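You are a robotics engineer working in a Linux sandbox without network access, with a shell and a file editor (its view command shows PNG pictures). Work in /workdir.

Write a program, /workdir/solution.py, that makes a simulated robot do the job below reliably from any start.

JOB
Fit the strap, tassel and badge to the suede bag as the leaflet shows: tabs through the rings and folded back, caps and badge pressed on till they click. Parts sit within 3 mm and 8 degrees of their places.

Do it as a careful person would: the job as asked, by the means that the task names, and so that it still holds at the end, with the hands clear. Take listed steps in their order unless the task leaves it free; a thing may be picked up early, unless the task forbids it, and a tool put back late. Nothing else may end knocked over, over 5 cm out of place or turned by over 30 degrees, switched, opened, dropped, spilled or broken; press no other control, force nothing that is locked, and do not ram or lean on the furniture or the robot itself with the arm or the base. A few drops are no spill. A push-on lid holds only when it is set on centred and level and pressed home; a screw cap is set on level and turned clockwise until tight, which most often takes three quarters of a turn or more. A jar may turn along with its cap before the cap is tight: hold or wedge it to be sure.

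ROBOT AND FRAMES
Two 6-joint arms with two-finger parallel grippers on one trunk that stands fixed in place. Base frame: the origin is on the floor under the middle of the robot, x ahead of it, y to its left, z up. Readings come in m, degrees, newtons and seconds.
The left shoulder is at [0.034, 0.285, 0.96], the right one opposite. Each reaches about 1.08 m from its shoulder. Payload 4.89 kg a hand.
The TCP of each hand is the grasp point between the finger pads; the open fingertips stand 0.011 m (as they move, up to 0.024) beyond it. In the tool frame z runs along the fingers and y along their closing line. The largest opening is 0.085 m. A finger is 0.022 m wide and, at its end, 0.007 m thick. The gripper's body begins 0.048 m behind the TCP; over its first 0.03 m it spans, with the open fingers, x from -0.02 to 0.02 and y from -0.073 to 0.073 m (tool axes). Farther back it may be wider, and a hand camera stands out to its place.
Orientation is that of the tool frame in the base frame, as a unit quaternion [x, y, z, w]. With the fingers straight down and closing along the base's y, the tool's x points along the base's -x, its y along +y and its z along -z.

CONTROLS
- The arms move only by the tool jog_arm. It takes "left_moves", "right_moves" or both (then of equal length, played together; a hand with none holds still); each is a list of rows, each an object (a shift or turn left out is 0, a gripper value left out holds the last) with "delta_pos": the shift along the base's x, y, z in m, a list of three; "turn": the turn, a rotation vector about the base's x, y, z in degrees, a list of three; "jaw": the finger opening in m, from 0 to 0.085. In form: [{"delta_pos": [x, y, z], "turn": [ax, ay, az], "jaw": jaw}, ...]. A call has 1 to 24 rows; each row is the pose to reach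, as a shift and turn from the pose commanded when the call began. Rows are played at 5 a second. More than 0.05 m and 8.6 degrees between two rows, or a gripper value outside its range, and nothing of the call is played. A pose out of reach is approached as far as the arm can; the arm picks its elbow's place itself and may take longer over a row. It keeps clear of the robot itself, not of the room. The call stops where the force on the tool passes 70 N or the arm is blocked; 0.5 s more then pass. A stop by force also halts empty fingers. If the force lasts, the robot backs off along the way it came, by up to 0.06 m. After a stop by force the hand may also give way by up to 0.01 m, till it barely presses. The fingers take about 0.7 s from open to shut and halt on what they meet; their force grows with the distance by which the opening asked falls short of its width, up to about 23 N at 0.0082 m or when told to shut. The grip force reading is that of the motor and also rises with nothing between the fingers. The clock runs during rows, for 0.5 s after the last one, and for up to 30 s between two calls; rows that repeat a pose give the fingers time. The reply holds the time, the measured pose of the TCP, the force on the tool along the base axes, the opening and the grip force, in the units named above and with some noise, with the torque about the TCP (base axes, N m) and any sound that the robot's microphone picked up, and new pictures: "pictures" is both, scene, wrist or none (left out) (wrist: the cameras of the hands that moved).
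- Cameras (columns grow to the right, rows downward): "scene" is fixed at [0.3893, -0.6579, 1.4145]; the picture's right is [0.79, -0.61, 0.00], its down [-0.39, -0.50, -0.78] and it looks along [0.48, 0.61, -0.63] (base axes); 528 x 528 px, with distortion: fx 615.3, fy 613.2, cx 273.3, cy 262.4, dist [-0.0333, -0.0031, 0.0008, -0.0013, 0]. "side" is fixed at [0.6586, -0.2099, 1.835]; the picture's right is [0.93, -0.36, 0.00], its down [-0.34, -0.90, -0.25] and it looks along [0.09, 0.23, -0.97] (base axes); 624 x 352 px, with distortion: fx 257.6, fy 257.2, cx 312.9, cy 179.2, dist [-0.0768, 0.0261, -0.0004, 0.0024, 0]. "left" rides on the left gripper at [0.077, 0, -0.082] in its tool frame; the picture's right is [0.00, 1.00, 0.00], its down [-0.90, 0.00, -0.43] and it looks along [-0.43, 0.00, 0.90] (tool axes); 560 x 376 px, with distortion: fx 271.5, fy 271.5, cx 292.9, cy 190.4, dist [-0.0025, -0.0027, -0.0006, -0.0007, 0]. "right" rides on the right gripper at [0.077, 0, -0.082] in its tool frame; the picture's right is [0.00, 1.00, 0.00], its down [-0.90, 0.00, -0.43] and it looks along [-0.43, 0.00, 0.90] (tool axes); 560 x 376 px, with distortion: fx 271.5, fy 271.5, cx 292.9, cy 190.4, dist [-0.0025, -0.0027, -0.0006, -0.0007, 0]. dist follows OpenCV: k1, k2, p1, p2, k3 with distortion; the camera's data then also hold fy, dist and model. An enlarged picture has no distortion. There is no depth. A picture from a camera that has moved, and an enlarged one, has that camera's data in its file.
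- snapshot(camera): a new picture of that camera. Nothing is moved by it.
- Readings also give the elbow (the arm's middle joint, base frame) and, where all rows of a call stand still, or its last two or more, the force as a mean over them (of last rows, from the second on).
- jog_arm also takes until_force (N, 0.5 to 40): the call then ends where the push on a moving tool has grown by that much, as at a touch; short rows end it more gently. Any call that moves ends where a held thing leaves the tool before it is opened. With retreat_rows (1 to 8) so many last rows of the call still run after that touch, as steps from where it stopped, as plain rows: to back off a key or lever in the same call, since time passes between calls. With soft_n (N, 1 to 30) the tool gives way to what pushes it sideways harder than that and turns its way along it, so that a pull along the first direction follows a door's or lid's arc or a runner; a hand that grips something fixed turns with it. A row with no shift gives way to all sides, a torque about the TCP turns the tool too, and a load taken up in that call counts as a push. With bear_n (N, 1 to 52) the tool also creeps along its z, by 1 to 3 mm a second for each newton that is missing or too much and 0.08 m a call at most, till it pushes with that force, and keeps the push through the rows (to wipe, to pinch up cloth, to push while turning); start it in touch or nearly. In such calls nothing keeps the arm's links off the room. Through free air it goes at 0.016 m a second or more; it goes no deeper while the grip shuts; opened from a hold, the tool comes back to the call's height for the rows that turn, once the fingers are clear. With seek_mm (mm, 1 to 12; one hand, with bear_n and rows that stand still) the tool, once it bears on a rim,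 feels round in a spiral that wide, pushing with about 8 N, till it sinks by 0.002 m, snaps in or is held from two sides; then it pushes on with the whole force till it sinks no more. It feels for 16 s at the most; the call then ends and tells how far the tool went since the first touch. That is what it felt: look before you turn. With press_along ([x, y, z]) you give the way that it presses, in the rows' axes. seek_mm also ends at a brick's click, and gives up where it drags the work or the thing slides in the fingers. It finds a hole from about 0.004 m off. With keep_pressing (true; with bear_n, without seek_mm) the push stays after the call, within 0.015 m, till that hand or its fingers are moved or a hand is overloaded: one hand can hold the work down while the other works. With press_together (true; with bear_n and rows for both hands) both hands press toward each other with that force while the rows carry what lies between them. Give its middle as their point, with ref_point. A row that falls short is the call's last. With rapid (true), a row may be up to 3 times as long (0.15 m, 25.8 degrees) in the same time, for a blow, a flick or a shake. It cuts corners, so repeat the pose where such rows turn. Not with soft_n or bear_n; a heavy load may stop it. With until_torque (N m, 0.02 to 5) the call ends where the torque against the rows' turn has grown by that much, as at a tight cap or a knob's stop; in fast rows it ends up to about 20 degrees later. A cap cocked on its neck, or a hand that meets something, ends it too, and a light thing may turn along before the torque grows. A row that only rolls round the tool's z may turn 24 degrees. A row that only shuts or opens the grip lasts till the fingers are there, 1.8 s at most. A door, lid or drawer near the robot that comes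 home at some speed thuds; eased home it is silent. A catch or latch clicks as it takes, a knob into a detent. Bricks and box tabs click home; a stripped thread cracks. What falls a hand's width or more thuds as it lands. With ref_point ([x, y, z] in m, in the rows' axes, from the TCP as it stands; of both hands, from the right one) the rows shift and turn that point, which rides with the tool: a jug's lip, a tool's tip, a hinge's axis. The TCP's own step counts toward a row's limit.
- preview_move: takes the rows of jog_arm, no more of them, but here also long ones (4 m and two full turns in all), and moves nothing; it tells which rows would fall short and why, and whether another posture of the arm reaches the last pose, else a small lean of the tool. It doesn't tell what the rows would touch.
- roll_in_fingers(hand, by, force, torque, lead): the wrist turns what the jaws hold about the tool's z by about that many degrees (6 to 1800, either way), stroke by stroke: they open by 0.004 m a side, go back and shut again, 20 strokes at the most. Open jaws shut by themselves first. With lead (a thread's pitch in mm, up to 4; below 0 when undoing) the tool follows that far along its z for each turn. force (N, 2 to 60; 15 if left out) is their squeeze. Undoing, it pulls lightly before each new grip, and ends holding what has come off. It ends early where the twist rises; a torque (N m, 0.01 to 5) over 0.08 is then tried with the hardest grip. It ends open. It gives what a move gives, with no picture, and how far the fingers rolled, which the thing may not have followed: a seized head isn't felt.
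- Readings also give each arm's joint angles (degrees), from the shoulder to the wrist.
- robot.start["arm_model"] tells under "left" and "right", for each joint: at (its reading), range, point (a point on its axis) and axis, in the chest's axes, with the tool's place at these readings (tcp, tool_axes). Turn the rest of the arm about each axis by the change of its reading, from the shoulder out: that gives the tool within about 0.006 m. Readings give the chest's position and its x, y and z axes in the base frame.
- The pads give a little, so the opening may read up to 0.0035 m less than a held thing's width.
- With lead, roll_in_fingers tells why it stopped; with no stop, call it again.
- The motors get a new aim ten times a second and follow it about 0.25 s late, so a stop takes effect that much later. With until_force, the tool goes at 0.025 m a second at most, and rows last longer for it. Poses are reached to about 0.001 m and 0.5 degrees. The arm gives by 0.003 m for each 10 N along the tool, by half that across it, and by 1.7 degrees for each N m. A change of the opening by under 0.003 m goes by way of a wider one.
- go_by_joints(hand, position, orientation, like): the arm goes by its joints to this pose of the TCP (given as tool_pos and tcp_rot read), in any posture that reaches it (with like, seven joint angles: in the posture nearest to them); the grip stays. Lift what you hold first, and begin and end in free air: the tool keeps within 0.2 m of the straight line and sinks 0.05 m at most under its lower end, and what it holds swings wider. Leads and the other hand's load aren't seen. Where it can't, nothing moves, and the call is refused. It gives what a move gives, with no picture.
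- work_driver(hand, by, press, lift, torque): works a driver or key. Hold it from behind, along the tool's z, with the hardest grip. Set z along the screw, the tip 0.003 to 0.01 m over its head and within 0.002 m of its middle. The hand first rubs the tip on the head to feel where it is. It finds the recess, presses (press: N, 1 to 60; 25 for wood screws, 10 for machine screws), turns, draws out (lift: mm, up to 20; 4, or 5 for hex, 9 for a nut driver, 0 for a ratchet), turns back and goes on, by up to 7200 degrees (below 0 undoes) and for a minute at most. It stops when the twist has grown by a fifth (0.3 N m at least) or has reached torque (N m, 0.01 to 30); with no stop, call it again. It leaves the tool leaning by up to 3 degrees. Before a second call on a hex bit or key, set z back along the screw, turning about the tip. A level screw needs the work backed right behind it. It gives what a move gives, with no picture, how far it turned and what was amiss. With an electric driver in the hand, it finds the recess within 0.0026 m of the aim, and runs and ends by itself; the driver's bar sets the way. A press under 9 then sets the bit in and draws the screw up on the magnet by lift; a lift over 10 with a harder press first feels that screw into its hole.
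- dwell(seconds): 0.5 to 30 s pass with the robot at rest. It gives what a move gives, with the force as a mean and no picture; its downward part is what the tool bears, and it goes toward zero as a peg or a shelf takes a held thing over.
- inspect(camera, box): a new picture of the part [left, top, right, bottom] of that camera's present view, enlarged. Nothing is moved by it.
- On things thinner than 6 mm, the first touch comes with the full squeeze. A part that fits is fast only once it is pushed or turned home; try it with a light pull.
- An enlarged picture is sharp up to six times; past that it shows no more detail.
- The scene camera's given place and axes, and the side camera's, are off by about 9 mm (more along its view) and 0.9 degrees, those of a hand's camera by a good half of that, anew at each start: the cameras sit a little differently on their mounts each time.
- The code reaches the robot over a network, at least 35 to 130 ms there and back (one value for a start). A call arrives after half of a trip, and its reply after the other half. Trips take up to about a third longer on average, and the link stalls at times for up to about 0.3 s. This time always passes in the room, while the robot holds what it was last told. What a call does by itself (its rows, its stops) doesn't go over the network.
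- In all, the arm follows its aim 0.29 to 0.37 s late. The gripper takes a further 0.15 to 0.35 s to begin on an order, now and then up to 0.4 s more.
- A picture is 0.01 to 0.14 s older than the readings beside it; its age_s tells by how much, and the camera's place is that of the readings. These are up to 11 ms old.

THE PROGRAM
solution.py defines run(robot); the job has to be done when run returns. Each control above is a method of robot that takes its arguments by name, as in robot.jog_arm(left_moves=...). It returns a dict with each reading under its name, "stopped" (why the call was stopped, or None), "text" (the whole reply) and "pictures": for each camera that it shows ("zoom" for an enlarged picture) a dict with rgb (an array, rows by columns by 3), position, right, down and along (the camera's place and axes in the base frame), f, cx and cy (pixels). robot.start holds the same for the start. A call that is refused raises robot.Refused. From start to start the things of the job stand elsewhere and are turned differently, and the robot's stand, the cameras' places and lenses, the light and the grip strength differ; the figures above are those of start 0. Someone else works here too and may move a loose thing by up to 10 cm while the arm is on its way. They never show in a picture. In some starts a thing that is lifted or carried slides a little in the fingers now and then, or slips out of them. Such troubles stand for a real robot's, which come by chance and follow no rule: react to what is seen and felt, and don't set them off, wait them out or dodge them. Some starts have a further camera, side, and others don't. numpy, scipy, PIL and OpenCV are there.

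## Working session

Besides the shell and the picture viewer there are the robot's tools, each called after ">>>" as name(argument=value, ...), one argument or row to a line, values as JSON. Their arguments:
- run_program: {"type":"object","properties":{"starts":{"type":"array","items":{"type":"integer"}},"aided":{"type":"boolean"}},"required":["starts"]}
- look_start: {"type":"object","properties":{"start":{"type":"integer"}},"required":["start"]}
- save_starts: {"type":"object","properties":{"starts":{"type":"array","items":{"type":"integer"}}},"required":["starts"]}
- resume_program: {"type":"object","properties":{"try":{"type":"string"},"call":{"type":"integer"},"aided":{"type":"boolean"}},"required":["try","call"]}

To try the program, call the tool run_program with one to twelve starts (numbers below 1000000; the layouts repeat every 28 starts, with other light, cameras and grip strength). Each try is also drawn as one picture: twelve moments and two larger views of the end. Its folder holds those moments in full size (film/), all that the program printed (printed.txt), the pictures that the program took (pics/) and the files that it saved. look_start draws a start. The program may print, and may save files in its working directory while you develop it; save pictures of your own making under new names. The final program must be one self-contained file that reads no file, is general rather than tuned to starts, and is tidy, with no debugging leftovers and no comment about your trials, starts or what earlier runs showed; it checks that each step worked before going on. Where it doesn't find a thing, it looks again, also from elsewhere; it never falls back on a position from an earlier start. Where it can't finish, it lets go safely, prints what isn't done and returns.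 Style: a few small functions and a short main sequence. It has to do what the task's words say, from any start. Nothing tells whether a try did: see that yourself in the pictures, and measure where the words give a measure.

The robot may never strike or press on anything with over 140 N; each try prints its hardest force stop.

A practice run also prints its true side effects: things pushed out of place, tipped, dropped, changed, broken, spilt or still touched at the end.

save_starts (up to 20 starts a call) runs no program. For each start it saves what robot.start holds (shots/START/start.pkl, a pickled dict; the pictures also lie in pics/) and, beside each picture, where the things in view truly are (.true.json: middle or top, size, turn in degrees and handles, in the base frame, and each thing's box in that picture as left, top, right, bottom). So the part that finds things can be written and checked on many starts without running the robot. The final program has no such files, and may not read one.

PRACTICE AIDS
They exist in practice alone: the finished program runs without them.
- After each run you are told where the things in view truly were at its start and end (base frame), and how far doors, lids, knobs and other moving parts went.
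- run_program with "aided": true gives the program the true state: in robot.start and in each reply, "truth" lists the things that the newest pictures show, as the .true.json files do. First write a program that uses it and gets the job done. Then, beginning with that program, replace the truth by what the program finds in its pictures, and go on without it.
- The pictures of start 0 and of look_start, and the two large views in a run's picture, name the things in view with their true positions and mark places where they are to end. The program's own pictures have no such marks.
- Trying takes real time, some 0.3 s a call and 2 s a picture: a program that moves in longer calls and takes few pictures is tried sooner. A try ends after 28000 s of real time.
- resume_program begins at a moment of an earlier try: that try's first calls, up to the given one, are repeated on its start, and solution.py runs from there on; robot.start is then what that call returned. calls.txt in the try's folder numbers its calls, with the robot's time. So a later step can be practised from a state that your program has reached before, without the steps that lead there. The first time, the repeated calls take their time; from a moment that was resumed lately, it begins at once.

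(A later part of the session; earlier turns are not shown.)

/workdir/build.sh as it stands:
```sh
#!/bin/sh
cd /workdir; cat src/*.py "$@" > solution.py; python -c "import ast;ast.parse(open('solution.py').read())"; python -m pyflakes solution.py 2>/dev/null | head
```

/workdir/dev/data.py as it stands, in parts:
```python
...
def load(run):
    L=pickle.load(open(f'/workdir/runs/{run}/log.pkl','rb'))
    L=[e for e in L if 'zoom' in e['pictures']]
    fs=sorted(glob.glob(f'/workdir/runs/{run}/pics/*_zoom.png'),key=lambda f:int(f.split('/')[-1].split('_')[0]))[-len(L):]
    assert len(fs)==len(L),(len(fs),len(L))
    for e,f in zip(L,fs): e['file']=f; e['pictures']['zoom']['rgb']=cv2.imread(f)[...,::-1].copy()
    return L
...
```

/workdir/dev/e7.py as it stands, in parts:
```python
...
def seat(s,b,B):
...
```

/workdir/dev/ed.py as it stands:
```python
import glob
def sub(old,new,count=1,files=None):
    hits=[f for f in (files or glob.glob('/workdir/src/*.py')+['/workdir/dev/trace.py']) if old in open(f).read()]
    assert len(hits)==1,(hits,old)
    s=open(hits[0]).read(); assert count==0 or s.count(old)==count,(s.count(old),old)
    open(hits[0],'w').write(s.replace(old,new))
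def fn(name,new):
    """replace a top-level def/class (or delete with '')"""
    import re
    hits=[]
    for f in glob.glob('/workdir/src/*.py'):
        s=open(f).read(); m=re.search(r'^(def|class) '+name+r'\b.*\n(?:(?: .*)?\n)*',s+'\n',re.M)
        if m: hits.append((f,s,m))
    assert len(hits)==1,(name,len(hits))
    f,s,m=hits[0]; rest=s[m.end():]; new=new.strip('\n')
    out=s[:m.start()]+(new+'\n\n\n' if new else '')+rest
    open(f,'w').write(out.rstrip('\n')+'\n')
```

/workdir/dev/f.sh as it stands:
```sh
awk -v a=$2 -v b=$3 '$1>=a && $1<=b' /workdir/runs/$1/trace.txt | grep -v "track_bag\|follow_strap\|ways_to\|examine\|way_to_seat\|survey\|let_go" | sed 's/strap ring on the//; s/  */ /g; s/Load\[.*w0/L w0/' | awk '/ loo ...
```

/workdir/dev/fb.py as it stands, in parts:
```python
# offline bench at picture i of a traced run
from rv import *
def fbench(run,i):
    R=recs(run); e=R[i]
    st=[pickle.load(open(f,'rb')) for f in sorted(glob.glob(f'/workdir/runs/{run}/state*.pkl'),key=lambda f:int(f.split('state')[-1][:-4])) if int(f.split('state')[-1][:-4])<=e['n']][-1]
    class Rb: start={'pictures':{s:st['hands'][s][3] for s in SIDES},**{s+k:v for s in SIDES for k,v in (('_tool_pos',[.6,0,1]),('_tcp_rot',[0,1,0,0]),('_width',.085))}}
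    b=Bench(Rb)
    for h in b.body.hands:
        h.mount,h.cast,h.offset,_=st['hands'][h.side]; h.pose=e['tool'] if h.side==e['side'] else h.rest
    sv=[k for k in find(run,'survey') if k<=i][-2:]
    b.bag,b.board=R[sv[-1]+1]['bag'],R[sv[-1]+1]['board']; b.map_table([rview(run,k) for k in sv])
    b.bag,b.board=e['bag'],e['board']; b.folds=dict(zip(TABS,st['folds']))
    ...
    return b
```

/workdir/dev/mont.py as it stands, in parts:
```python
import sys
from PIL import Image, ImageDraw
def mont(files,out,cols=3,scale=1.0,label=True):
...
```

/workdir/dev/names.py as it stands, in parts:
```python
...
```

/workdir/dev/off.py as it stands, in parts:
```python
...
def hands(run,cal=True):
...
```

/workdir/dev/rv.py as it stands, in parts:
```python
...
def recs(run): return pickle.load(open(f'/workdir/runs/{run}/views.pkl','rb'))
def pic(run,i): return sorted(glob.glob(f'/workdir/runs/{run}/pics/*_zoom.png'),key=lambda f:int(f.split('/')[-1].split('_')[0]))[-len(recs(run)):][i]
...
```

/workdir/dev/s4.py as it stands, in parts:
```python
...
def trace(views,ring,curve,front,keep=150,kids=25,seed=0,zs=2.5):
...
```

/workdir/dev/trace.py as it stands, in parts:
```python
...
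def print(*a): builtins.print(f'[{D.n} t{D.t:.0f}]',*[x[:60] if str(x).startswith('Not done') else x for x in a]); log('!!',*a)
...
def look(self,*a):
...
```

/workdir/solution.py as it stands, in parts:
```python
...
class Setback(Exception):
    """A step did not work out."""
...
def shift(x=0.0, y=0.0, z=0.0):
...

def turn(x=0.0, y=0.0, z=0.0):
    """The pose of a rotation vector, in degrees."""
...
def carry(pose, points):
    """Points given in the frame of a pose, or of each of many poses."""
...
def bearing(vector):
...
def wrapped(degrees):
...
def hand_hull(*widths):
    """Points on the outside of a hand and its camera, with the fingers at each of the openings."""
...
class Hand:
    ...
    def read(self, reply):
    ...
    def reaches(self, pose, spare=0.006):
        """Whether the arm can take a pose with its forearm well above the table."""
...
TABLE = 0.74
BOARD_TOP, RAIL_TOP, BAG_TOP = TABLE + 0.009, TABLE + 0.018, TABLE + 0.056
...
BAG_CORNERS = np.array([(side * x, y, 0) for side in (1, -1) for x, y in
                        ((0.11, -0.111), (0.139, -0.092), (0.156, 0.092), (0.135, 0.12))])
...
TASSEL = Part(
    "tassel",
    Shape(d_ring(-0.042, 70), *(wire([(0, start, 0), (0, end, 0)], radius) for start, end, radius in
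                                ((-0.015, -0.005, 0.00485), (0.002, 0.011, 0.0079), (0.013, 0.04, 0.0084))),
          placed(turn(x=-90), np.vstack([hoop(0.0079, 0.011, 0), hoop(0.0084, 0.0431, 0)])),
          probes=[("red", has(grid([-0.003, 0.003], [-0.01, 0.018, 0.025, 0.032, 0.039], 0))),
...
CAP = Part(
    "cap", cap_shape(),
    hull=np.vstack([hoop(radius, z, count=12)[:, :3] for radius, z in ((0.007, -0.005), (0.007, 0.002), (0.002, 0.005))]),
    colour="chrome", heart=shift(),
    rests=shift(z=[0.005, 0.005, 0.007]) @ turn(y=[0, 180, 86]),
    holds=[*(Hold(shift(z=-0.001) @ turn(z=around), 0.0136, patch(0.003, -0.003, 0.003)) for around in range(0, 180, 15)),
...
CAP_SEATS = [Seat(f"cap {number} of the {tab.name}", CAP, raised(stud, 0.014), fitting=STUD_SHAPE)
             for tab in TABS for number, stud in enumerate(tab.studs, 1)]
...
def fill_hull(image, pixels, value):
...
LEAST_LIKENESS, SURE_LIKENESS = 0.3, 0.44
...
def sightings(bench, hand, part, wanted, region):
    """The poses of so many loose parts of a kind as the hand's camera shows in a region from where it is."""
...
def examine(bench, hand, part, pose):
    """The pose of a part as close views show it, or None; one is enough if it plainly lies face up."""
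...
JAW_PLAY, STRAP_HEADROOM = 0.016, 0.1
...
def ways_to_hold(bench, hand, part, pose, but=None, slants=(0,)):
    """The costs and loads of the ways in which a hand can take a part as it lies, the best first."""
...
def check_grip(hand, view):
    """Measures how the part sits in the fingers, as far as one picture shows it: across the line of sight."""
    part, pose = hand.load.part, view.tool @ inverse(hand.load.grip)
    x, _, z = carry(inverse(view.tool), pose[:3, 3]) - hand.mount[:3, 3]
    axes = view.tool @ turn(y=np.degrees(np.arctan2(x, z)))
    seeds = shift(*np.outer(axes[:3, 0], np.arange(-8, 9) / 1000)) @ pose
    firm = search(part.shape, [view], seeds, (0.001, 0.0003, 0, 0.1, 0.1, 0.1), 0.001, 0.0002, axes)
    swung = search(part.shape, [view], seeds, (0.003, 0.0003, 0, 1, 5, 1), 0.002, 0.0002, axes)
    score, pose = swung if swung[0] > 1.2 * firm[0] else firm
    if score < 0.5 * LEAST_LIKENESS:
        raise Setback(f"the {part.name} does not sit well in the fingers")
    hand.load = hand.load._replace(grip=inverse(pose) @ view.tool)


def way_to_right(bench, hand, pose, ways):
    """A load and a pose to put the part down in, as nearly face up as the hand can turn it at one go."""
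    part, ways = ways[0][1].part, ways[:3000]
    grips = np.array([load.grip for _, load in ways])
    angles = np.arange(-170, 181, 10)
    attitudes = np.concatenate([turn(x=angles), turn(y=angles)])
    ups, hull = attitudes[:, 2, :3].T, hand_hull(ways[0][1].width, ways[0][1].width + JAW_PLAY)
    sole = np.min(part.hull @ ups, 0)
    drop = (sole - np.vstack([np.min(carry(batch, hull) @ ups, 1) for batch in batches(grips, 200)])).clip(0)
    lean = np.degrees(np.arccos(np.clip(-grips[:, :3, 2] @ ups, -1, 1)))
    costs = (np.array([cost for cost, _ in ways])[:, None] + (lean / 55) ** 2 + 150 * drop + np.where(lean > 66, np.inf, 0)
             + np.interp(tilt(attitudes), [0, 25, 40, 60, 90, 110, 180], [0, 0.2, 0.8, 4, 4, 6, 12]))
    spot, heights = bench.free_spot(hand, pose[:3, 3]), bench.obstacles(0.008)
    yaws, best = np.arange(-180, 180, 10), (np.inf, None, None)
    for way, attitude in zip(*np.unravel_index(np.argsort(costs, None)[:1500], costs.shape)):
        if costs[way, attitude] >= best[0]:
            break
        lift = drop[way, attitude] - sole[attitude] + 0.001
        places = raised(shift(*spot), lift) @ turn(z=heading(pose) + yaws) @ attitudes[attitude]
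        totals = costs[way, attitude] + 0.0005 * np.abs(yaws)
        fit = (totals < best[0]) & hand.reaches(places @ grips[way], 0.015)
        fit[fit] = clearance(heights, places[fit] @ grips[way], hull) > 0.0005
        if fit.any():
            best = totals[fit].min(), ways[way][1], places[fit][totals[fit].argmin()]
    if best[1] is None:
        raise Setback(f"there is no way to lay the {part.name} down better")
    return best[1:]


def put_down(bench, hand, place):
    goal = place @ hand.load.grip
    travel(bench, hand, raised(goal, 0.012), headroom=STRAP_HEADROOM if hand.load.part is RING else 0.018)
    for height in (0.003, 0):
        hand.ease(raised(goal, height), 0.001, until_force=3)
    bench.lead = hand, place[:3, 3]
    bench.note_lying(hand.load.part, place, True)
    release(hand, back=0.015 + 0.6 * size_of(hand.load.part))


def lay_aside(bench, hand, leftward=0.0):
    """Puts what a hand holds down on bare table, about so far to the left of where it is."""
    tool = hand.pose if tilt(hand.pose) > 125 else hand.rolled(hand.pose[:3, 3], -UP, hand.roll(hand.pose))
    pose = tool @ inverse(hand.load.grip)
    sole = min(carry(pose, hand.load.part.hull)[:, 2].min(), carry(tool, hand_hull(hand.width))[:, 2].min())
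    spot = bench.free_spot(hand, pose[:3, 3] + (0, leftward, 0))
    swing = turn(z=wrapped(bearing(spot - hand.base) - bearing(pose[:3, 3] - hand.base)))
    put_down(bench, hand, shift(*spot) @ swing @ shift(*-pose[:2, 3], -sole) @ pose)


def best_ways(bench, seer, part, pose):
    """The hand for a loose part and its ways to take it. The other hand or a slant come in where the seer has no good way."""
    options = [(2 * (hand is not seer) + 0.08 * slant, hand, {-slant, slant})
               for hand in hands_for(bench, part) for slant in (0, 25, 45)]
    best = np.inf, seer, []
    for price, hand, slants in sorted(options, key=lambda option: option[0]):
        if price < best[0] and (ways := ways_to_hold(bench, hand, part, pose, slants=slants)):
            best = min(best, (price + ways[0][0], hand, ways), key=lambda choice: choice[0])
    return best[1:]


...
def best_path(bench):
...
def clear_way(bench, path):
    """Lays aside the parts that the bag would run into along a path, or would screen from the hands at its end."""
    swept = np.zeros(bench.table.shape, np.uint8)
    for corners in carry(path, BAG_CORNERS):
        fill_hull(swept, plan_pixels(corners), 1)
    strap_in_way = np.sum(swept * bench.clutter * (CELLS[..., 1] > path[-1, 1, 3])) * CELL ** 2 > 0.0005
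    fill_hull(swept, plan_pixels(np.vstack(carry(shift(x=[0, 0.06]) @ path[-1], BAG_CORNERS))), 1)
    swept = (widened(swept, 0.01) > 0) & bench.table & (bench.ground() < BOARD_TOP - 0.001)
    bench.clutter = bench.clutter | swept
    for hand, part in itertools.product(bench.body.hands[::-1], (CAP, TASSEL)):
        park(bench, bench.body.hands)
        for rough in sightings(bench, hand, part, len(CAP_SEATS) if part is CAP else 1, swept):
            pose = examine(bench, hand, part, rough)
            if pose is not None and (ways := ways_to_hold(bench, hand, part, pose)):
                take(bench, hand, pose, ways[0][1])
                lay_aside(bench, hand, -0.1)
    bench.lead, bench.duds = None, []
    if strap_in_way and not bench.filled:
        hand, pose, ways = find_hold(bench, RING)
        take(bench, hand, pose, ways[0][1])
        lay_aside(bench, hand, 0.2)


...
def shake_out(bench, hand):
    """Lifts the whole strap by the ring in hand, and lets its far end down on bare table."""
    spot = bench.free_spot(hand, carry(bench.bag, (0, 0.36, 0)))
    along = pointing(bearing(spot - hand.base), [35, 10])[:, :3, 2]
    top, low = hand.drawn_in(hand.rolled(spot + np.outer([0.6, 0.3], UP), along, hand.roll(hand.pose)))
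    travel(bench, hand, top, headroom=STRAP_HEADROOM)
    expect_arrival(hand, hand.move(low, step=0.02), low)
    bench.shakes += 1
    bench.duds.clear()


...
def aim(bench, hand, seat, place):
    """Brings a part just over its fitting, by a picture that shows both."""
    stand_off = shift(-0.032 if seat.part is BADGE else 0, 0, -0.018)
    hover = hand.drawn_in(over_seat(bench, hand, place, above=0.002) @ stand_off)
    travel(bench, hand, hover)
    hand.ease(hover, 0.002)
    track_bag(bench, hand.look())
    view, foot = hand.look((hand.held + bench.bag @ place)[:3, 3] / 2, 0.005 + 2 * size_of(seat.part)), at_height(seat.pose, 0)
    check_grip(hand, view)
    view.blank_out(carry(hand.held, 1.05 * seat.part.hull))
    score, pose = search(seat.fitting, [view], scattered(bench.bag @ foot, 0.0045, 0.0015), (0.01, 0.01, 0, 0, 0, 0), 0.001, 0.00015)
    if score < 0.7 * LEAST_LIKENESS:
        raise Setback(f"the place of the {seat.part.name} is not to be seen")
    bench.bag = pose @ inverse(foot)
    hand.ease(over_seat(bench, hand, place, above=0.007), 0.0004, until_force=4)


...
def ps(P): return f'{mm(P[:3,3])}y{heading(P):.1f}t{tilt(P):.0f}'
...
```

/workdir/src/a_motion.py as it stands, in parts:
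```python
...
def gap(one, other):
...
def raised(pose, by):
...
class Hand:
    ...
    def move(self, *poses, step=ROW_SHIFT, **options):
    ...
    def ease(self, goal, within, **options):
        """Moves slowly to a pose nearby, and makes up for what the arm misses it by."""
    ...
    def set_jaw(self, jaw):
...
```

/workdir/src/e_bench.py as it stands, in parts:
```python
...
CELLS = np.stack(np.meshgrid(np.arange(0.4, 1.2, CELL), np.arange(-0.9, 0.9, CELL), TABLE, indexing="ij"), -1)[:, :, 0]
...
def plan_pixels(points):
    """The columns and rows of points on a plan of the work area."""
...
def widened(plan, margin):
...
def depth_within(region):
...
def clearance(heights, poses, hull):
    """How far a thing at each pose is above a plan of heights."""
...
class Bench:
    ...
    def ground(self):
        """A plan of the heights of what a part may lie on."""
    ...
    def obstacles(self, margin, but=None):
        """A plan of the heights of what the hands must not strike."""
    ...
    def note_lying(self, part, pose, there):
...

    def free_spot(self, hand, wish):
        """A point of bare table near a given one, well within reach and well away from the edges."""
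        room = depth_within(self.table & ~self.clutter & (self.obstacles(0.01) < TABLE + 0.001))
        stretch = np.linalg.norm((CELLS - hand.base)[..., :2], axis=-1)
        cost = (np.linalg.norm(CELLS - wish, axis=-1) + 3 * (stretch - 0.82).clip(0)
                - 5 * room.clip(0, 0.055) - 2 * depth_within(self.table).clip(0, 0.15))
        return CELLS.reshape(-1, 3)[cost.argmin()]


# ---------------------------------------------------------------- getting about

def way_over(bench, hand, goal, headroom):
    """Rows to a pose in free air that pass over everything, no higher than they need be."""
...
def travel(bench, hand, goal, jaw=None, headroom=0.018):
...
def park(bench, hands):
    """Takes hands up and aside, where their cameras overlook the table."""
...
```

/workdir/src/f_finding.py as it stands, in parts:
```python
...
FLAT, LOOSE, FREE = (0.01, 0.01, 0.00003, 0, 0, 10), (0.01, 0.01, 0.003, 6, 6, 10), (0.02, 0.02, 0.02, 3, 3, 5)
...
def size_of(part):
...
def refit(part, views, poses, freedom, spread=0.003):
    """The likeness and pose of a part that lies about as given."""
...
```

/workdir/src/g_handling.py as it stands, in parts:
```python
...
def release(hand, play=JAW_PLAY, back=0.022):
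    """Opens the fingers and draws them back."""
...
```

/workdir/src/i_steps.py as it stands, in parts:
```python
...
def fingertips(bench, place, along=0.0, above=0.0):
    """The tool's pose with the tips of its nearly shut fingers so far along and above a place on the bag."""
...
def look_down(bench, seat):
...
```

```bash
cd /workdir/dev && sh f.sh 031_start51 19 47 210 | tail -42; echo; sh f.sh 031_start105 292 300 150 | tail -12; python - <<'EOF'
from rv import *
import glob
f=sorted(glob.glob('/workdir/runs/031_start51/film/*')); print([x.split('/')[-1] for x in f])
R=recs('031_start105'); k=[i for i,e in enumerate(R) if e['n'] in (297,298)]
mont([f[-3],f[-1],*[pic('031_start105',i) for i in k]],'/workdir/v/a.png',2,1)
EOF
```

```text
p9 19 t37 > clear_way n=21
p10 p11 21 t37 fit_lying 0.171 (564.1 62.8 747.0)y63.6t86 TRUE d(320.9 -60.8 -2.0)y-2.0t0
p12 22 t37 fit_lying 0.094 (849.8 -42.8 747.0)y-224.6t86 TRUE d(35.2 44.8 -2.0)y-2.0t0
p13 23 t37 fit_lying 0.095 (898.3 122.7 747.0)y9.4t86 TRUE d(-13.3 -120.7 -2.0)y-2.0t0
p14 24 t37 fit_lying 0.063 (902.0 109.5 747.0)y11.0t86 TRUE d(-17.0 -107.5 -2.0)y-2.0t0
p15 25 t37 fit_lying 0.099 (843.9 -48.2 747.0)y-225.3t86 TRUE d(41.1 50.2 -2.0)y-2.0t0
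p16 26 t37 fit_lying 0.136 (892.4 88.6 747.0)y-220.2t86 TRUE d(-7.4 -86.6 -2.0)y-2.0t0
p17 p18 p19 29 t37 fit_lying 0.113 (819.6 248.8 747.0)y-110.0t86 TRUE d(65.4 -246.8 -2.0)y-2.0t0
p20 30 t37 fit_lying 0.092 (612.4 9.0 747.0)y2.8t86 TRUE d(272.6 -7.0 -2.0)y-2.0t0
p21 31 t37 fit_lying 0.075 (627.5 -41.3 747.0)y4.0t86 TRUE d(189.5 -148.7 7.0)y87.0t0
p22 32 t37 fit_lying 0.054 (848.3 160.7 747.0)y-111.8t86 TRUE d(36.7 -158.7 -2.0)y-2.0t0
p23 33 t37 fit_lying 0.384 (882.3 1.8 747.0)y-43.0t86 TRUE d(2.7 0.2 -2.0)y-2.0t0
p24 34 t37 fit_lying 0.052 (836.7 150.8 747.0)y59.8t86 TRUE d(48.3 -148.8 -2.0)y-2.0t0
p25 36 t46 fit_lying 0.518 (885.0 1.7 745.0)y-98.3t0 TRUE d(-0.0 0.3 0.0)y-2.0t0
36 t46 > take left (885.0 1.7 745.0)y-98.3t0 L w0.0136 s0]
p26 38 t51 search 0.53 (884.9 1.2 745.0)y-98.2t0
43 t58 . l (889.6 3.2 765.4) F [-0.5, -0.1, -0.3] w 0.0137
43 t58 > lay_aside left -0.100
43 t58 > put_down left (752.0 -20.0 745.0)y-104.0t0
44 t61 . l (756.9 -18.2 826.0) F [-3.7, 1.6, 4.2] w 0.0138 stops so far: 1, the hardest at 70 N stopped in row 10 (left hand): the force on the tool passed its limit at 70 N (the readings are from after the
44 t61 !! lay out the bag: the left hand did not get through: stopped in row 10 (left hand): the force on the tool passed its limit at 70 N (the readings are from after the stop); the commanded pose is now the 
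44 t61 > lay_aside left
44 t61 > put_down left (752.0 -18.0 745.1)y-103.6t1
45 t64 . l (755.0 -15.4 825.9) F [-2.6, -0.6, 3.7] w 0.0136 stops so far: 2, the hardest at 70 N stopped in row 7 (left hand): the force on the tool passed its limit at 70 N (the readings are from after the 
45 t64 !! lay out the bag: the left hand did not get through: stopped in row 7 (left hand): the force on the tool passed its limit at 70 N (the readings are from after the stop); the commanded pose is now the m
45 t64 > lay_aside left
45 t64 > put_down left (750.0 -16.0 745.1)y-103.6t1
46 t66 . l (758.7 -16.4 826.4) F [-1.1, 0.0, 5.0] w 0.0136 stops so far: 3, the hardest at 86 N stopped in row 7 (left hand): the force on the tool passed its limit at 86 N (the readings are from after the 
46 t66 !! lay out the bag: the left hand did not get through: stopped in row 7 (left hand): the force on the tool passed its limit at 86 N (the readings are from after the stop); the commanded pose is now the m
46 t66 > lay_aside left
46 t66 > put_down left (754.0 -16.0 745.3)y-103.2t2
47 t68 . l (759.0 -16.0 826.5) F [-2.1, 0.0, 4.2] w 0.0136 stops so far: 4, the hardest at 86 N stopped in row 7 (left hand): the force on the tool passed its limit at 70 N (the readings are from after the 
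47 t68 !! lay out the bag: the left hand did not get through: stopped in row 7 (left hand): the force on the tool passed its limit at 70 N (the readings are from after the stop); the commanded pose is now the m
47 t68 > lay_aside left
47 t68 > put_down left (754.0 -16.0 745.4)y-103.2t2

294 t485 . r (678.8 -226.2 764.8) F [-0.6, 0.7, -0.9] w 0.0142
p90 297 t490 search 0.35 (759.8 80.6 796.0)y-10.3t0
p91 298 t490 search 0.55 (-8.3 -0.2 19.7)y-135.0t180
298 t490 search 0.62 (-8.2 -0.2 19.8)y-135.2t173
298 t490 check_grip TRUE d(-0.4 0.2 -0.2)y133.0t0
298 t490 search 0.21 (685.6 147.9 796.0)y-10.3t0
298 t490 !! press on cap 1 of the left-hand tab: the place of the cap is not to be seen
298 t490 > lay_aside right
298 t490 > put_down right (808.0 -84.0 745.0)y72.4t0
300 t495 . r (804.4 -76.3 769.9) F [0.2, 0.3, 1.5] w 0.0142 stopped in row 3 (right hand): F
['00_0s.png', '01_6s.png', '02_25s.png', '03_34s.png', '04_39s.png', '05_51s.png', '06_57s.png', '07_71s.png', '08_78s.png', '09_84s.png', '10_96s.png', '11_98s.png']
```

View /workdir/v/a.png

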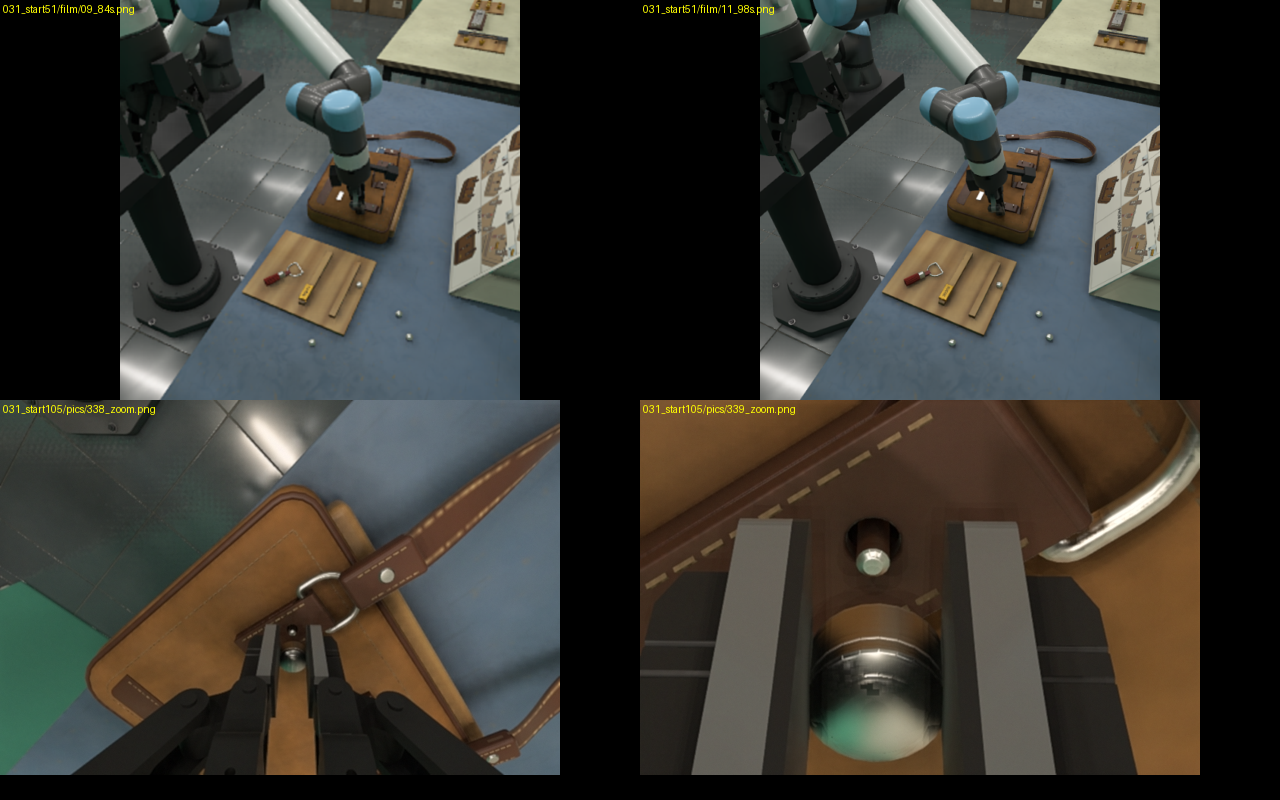

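```bash
cd /workdir/dev && cat > e5.py <<'EOF'
from ed import *
s=open('/workdir/src/e_bench.py').read()
a=s.index("    def free_spot("); b=s.index("\n\n# ---------------------------------------------------------------- getting about")
s=s[:a]+'''    def free_spots(self, hand, wish):
        """Points of the open table, the best first: bare, near a given one, well within reach and away from the edges."""
        open_table = self.table & (self.obstacles(0.01) < TABLE + 0.001)
        stretch = np.linalg.norm((CELLS - hand.base)[..., :2], axis=-1)
        cost = (np.linalg.norm(CELLS - wish, axis=-1) + 3 * (stretch - 0.82).clip(0) - 2 * depth_within(self.table).clip(0, 0.15)
                + np.interp(depth_within(open_table & ~self.clutter), [0, 0.02, 0.055], [0.8, 0.175, 0]))
        roomy = (depth_within(open_table) > 0.02)[::3, ::3]
        return CELLS[::3, ::3][roomy][np.argsort(cost[::3, ::3][roomy])[:2000]]
'''+s[b:]
open('/workdir/src/e_bench.py','w').write(s)
sub("spot, heights = bench.free_spot(hand, pose[:3, 3]), bench.obstacles(0.008)","spot, heights = bench.free_spots(hand, pose[:3, 3])[0], bench.obstacles(0.008)")
sub("spot = bench.free_spot(hand, carry(bench.bag, (0, 0.36, 0)))","spot = bench.free_spots(hand, carry(bench.bag, (0, 0.36, 0)))[0]")
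sub('''    spot = bench.free_spot(hand, pose[:3, 3] + (0, leftward, 0))
    swing = turn(z=wrapped(bearing(spot - hand.base) - bearing(pose[:3, 3] - hand.base)))
    put_down(bench, hand, shift(*spot) @ swing @ shift(*-pose[:2, 3], -sole) @ pose)
''','''    points = bench.free_spots(hand, pose[:3, 3] + (0, leftward, 0))
    swings = turn(z=wrapped(bearing(points - hand.base) - bearing(pose[:3, 3] - hand.base)))
    places = shift(*points.T) @ swings @ shift(*-pose[:2, 3], -sole) @ pose
    tools = places @ hand.load.grip
    clear = clearance(bench.obstacles(0.016), tools, hand_hull(hand.width + JAW_PLAY)) > -0.006
    put_down(bench, hand, places[np.argmax(2 * clear + hand.reaches(tools))])
''')
sub('''    goal = place @ hand.load.grip
    travel(''','''    goal = place @ hand.load.grip
    bench.note_lying(hand.load.part, place, True)
    travel(''')
sub('''    bench.lead = hand, place[:3, 3]
    bench.note_lying(hand.load.part, place, True)
''','''    bench.lead = hand, place[:3, 3]
''')
sub('''    for hand, part in itertools.product(bench.body.hands[::-1], (CAP, TASSEL)):
        park(bench, bench.body.hands)
        for rough in sightings(bench, hand, part, len(CAP_SEATS) if part is CAP else 1, swept):
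            pose = examine(bench, hand, part, rough)
            if pose is not None and (ways := ways_to_hold(bench, hand, part, pose)):
''','''    for seer, part in itertools.product(bench.body.hands[::-1], (CAP, TASSEL)):
        park(bench, bench.body.hands)
        for rough in sightings(bench, seer, part, len(CAP_SEATS) if part is CAP else 1, swept):
            pose = examine(bench, seer, part, rough)
            hand, ways = (None, []) if pose is None else best_ways(bench, bench.body.right, part, pose)
            if ways:
''')
fn('best_ways','''
def best_ways(bench, first_choice, part, pose):
    """The hand for a loose part and its ways to take it. The other hand or a slant come in where there is no good way."""
    options = [(2 * (hand is not first_choice) + 0.08 * slant, hand, {-slant, slant})
               for hand in hands_for(bench, part) for slant in (0, 25, 45)]
    best = np.inf, first_choice, []
    for price, hand, slants in sorted(options, key=lambda option: option[0]):
        if price < best[0] and (ways := ways_to_hold(bench, hand, part, pose, slants=slants)):
            best = min(best, (price + ways[0][0], hand, ways), key=lambda choice: choice[0])
    return best[1:]
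''')
sub('''    if score < 0.7 * LEAST_LIKENESS:
        raise Setback(f"the place of''','''    if score < 0.5 * LEAST_LIKENESS:
        raise Setback(f"the place of''')
EOF
python e5.py && cd .. && ./build.sh && (cd dev; python names.py) && grep -n "free_spot\b" solution.py; cd dev; cat > t1.py <<'EOF'
from fb import *
import time
L=lib(); 
b=fbench('031_start51',26); G=best_ways.__globals__
path=best_path(b); sw=np.zeros(b.table.shape,np.uint8)
for c in carry(path,BAG_CORNERS): fill_hull(sw,plan_pixels(c),1)
fill_hull(sw, plan_pixels(np.vstack(carry(shift(x=[0, 0.06]) @ path[-1], BAG_CORNERS))), 1)
b.clutter|=(widened(sw,0.01)>0)&b.table&(b.ground()<BOARD_TOP-.001)
G['put_down']=lambda b,h,p: print(h.side,ps(p),h.reaches(p@h.load.grip))
p=shift(.885,.002,.745)
for first in b.body.hands:
    t=time.time(); h,w=best_ways(b,first,CAP,p); h.load=w[0][1]; h.pose=p@h.load.grip; h.width=.0136; lay_aside(b,h,-0.1); print(w[0][0],time.time()-t)
EOF
python t1.py; echo; grep -h -A4 "> push_home" ../runs/031_start*/trace.txt >/dev/null; grep -h " push_home [TF]" ../runs/031_start*/trace.txt | awk '{print $4}' | sort | uniq -c; grep -h -o "heard: [a-z]*" ../runs/031*/trace.txt | sort | uniq -c; sh f.sh 031_start119 225 245 150 | grep -A8 "> push_home" | head -10
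```

```text
unused [] long []
left (874.0 270.0 745.0)y16.4t0 True
0.47554812630180243 0.2892494201660156
right (898.0 -144.0 745.0)y-8.9t0 True
0.5536548541088062 0.28618478775024414

     54 True
     29 heard: click
     54 heard: snap
229 t416 > push_home cap 2 of the right-hand tab
p83 232 t424 search 0.58 (778.4 34.9 796.0)y-9.9t0
p84 233 t424 search 0.74 (872.8 50.9 810.5)y-15.6t0
236 t432 . l (872.9 50.8 838.2) F [-0.2, 0.9, 13.5] w 0.0
237 t433 . l (872.2 50.4 842.0) F [-0.3, -0.2, 0.6] w 0.0021 stopped in row 1 (left hand): the held thing left the tool; the commanded pose is now the
237 t433 push_home True 
237 t433 press_on TRUE cap (90.4 32.1 14.0)y-149t0; cap (89.6 54.2 14.0)y-162t0
237 t433 ===== press on cap 1 of the left-hand tab
237 t433 > press_on cap 1 of the left-hand tab
```

```bash
cd /workdir/dev && python - <<'EOF'
import glob,re,numpy as np
rows=[]
for f in sorted(glob.glob('/workdir/runs/031_start*/trace.txt')):
    s=open(f).read()
    for m in re.finditer(r'> push_home (.*?)\n(.*?) push_home [TF]',s,re.S):
        b=m.group(2); F=re.findall(r'\. [lr] \(\S+ \S+ (\S+)\) F \[(.*?)\] w (\S+)(.*)',b); sc=re.findall(r'search (\S+)',b)
        rows.append((m.group(1)[:5]+m.group(1)[13:16],float(sc[-1]),float(F[0][0]),float(F[0][1].split(',')[2]),np.hypot(*map(float,F[0][1].split(',')[:2])),float(F[0][2])*1000,'stopped' in F[0][3],'held thing' in b))
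for k in sorted({r[0] for r in rows}):
    A=np.array([r[1:] for r in rows if r[0]==k],float); print(k,len(A),'min',A.min(0).round(2)[:5],'max',A.max(0).round(2)[:5],A.sum(0)[5:])
EOF
```

```text
 badg 9 min [4.600e-01 8.264e+02 9.400e+00 1.480e+00 0.000e+00] max [5.900e-01 8.268e+02 1.440e+01 3.630e+00 2.000e-01] [0. 9.]
 cap  le 18 min [6.700e-01 8.379e+02 1.430e+01 6.400e-01 0.000e+00] max [7.500e-01 8.382e+02 1.980e+01 5.300e+00 3.000e+00] [ 0. 14.]
 cap  mi 9 min [6.000e-01 8.379e+02 1.140e+01 1.780e+00 0.000e+00] max [6.900e-01 8.383e+02 1.570e+01 6.170e+00 3.000e-01] [0. 8.]
 cap  ri 18 min [6.900e-01 8.378e+02 1.010e+01 8.200e-01 0.000e+00] max [7.500e-01 8.384e+02 1.590e+01 5.150e+00 2.500e+00] [ 0. 14.]
```

```bash
cd /workdir/dev && cat > e6.py <<'EOF'
from ed import *
fn('push_home','''
def push_home(bench, seat):
    """Presses with the fingertips on a part that sits on its fitting. Returns whether it was seen there."""
    hand = look_down(bench, seat).hand
    meant = bench.bag @ raised(seat.pose, 0.0005)
    score, pose = refit(seat.part, [hand.look(meant[:3, 3], 0.035 + size_of(seat.part))], meant, FLAT)
    if score < 0.6 * LEAST_LIKENESS or gap(pose, meant) > 0.0025:
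        return False
    over, home = (fingertips(bench, seat.pose, above=above) for above in (0.016, -0.006))
    hand.set_jaw(0.002)
    hand.ease(over, 0.001)
    hand.move(home, step=0.002, until_force=20)
    hand.move(over)
    release(hand, 0.01)
    return True
''')
EOF
python e6.py && cd .. && ./build.sh dev/trace.py dev/x.py; cp -r src bak/src9
```

```text
(no output)
```

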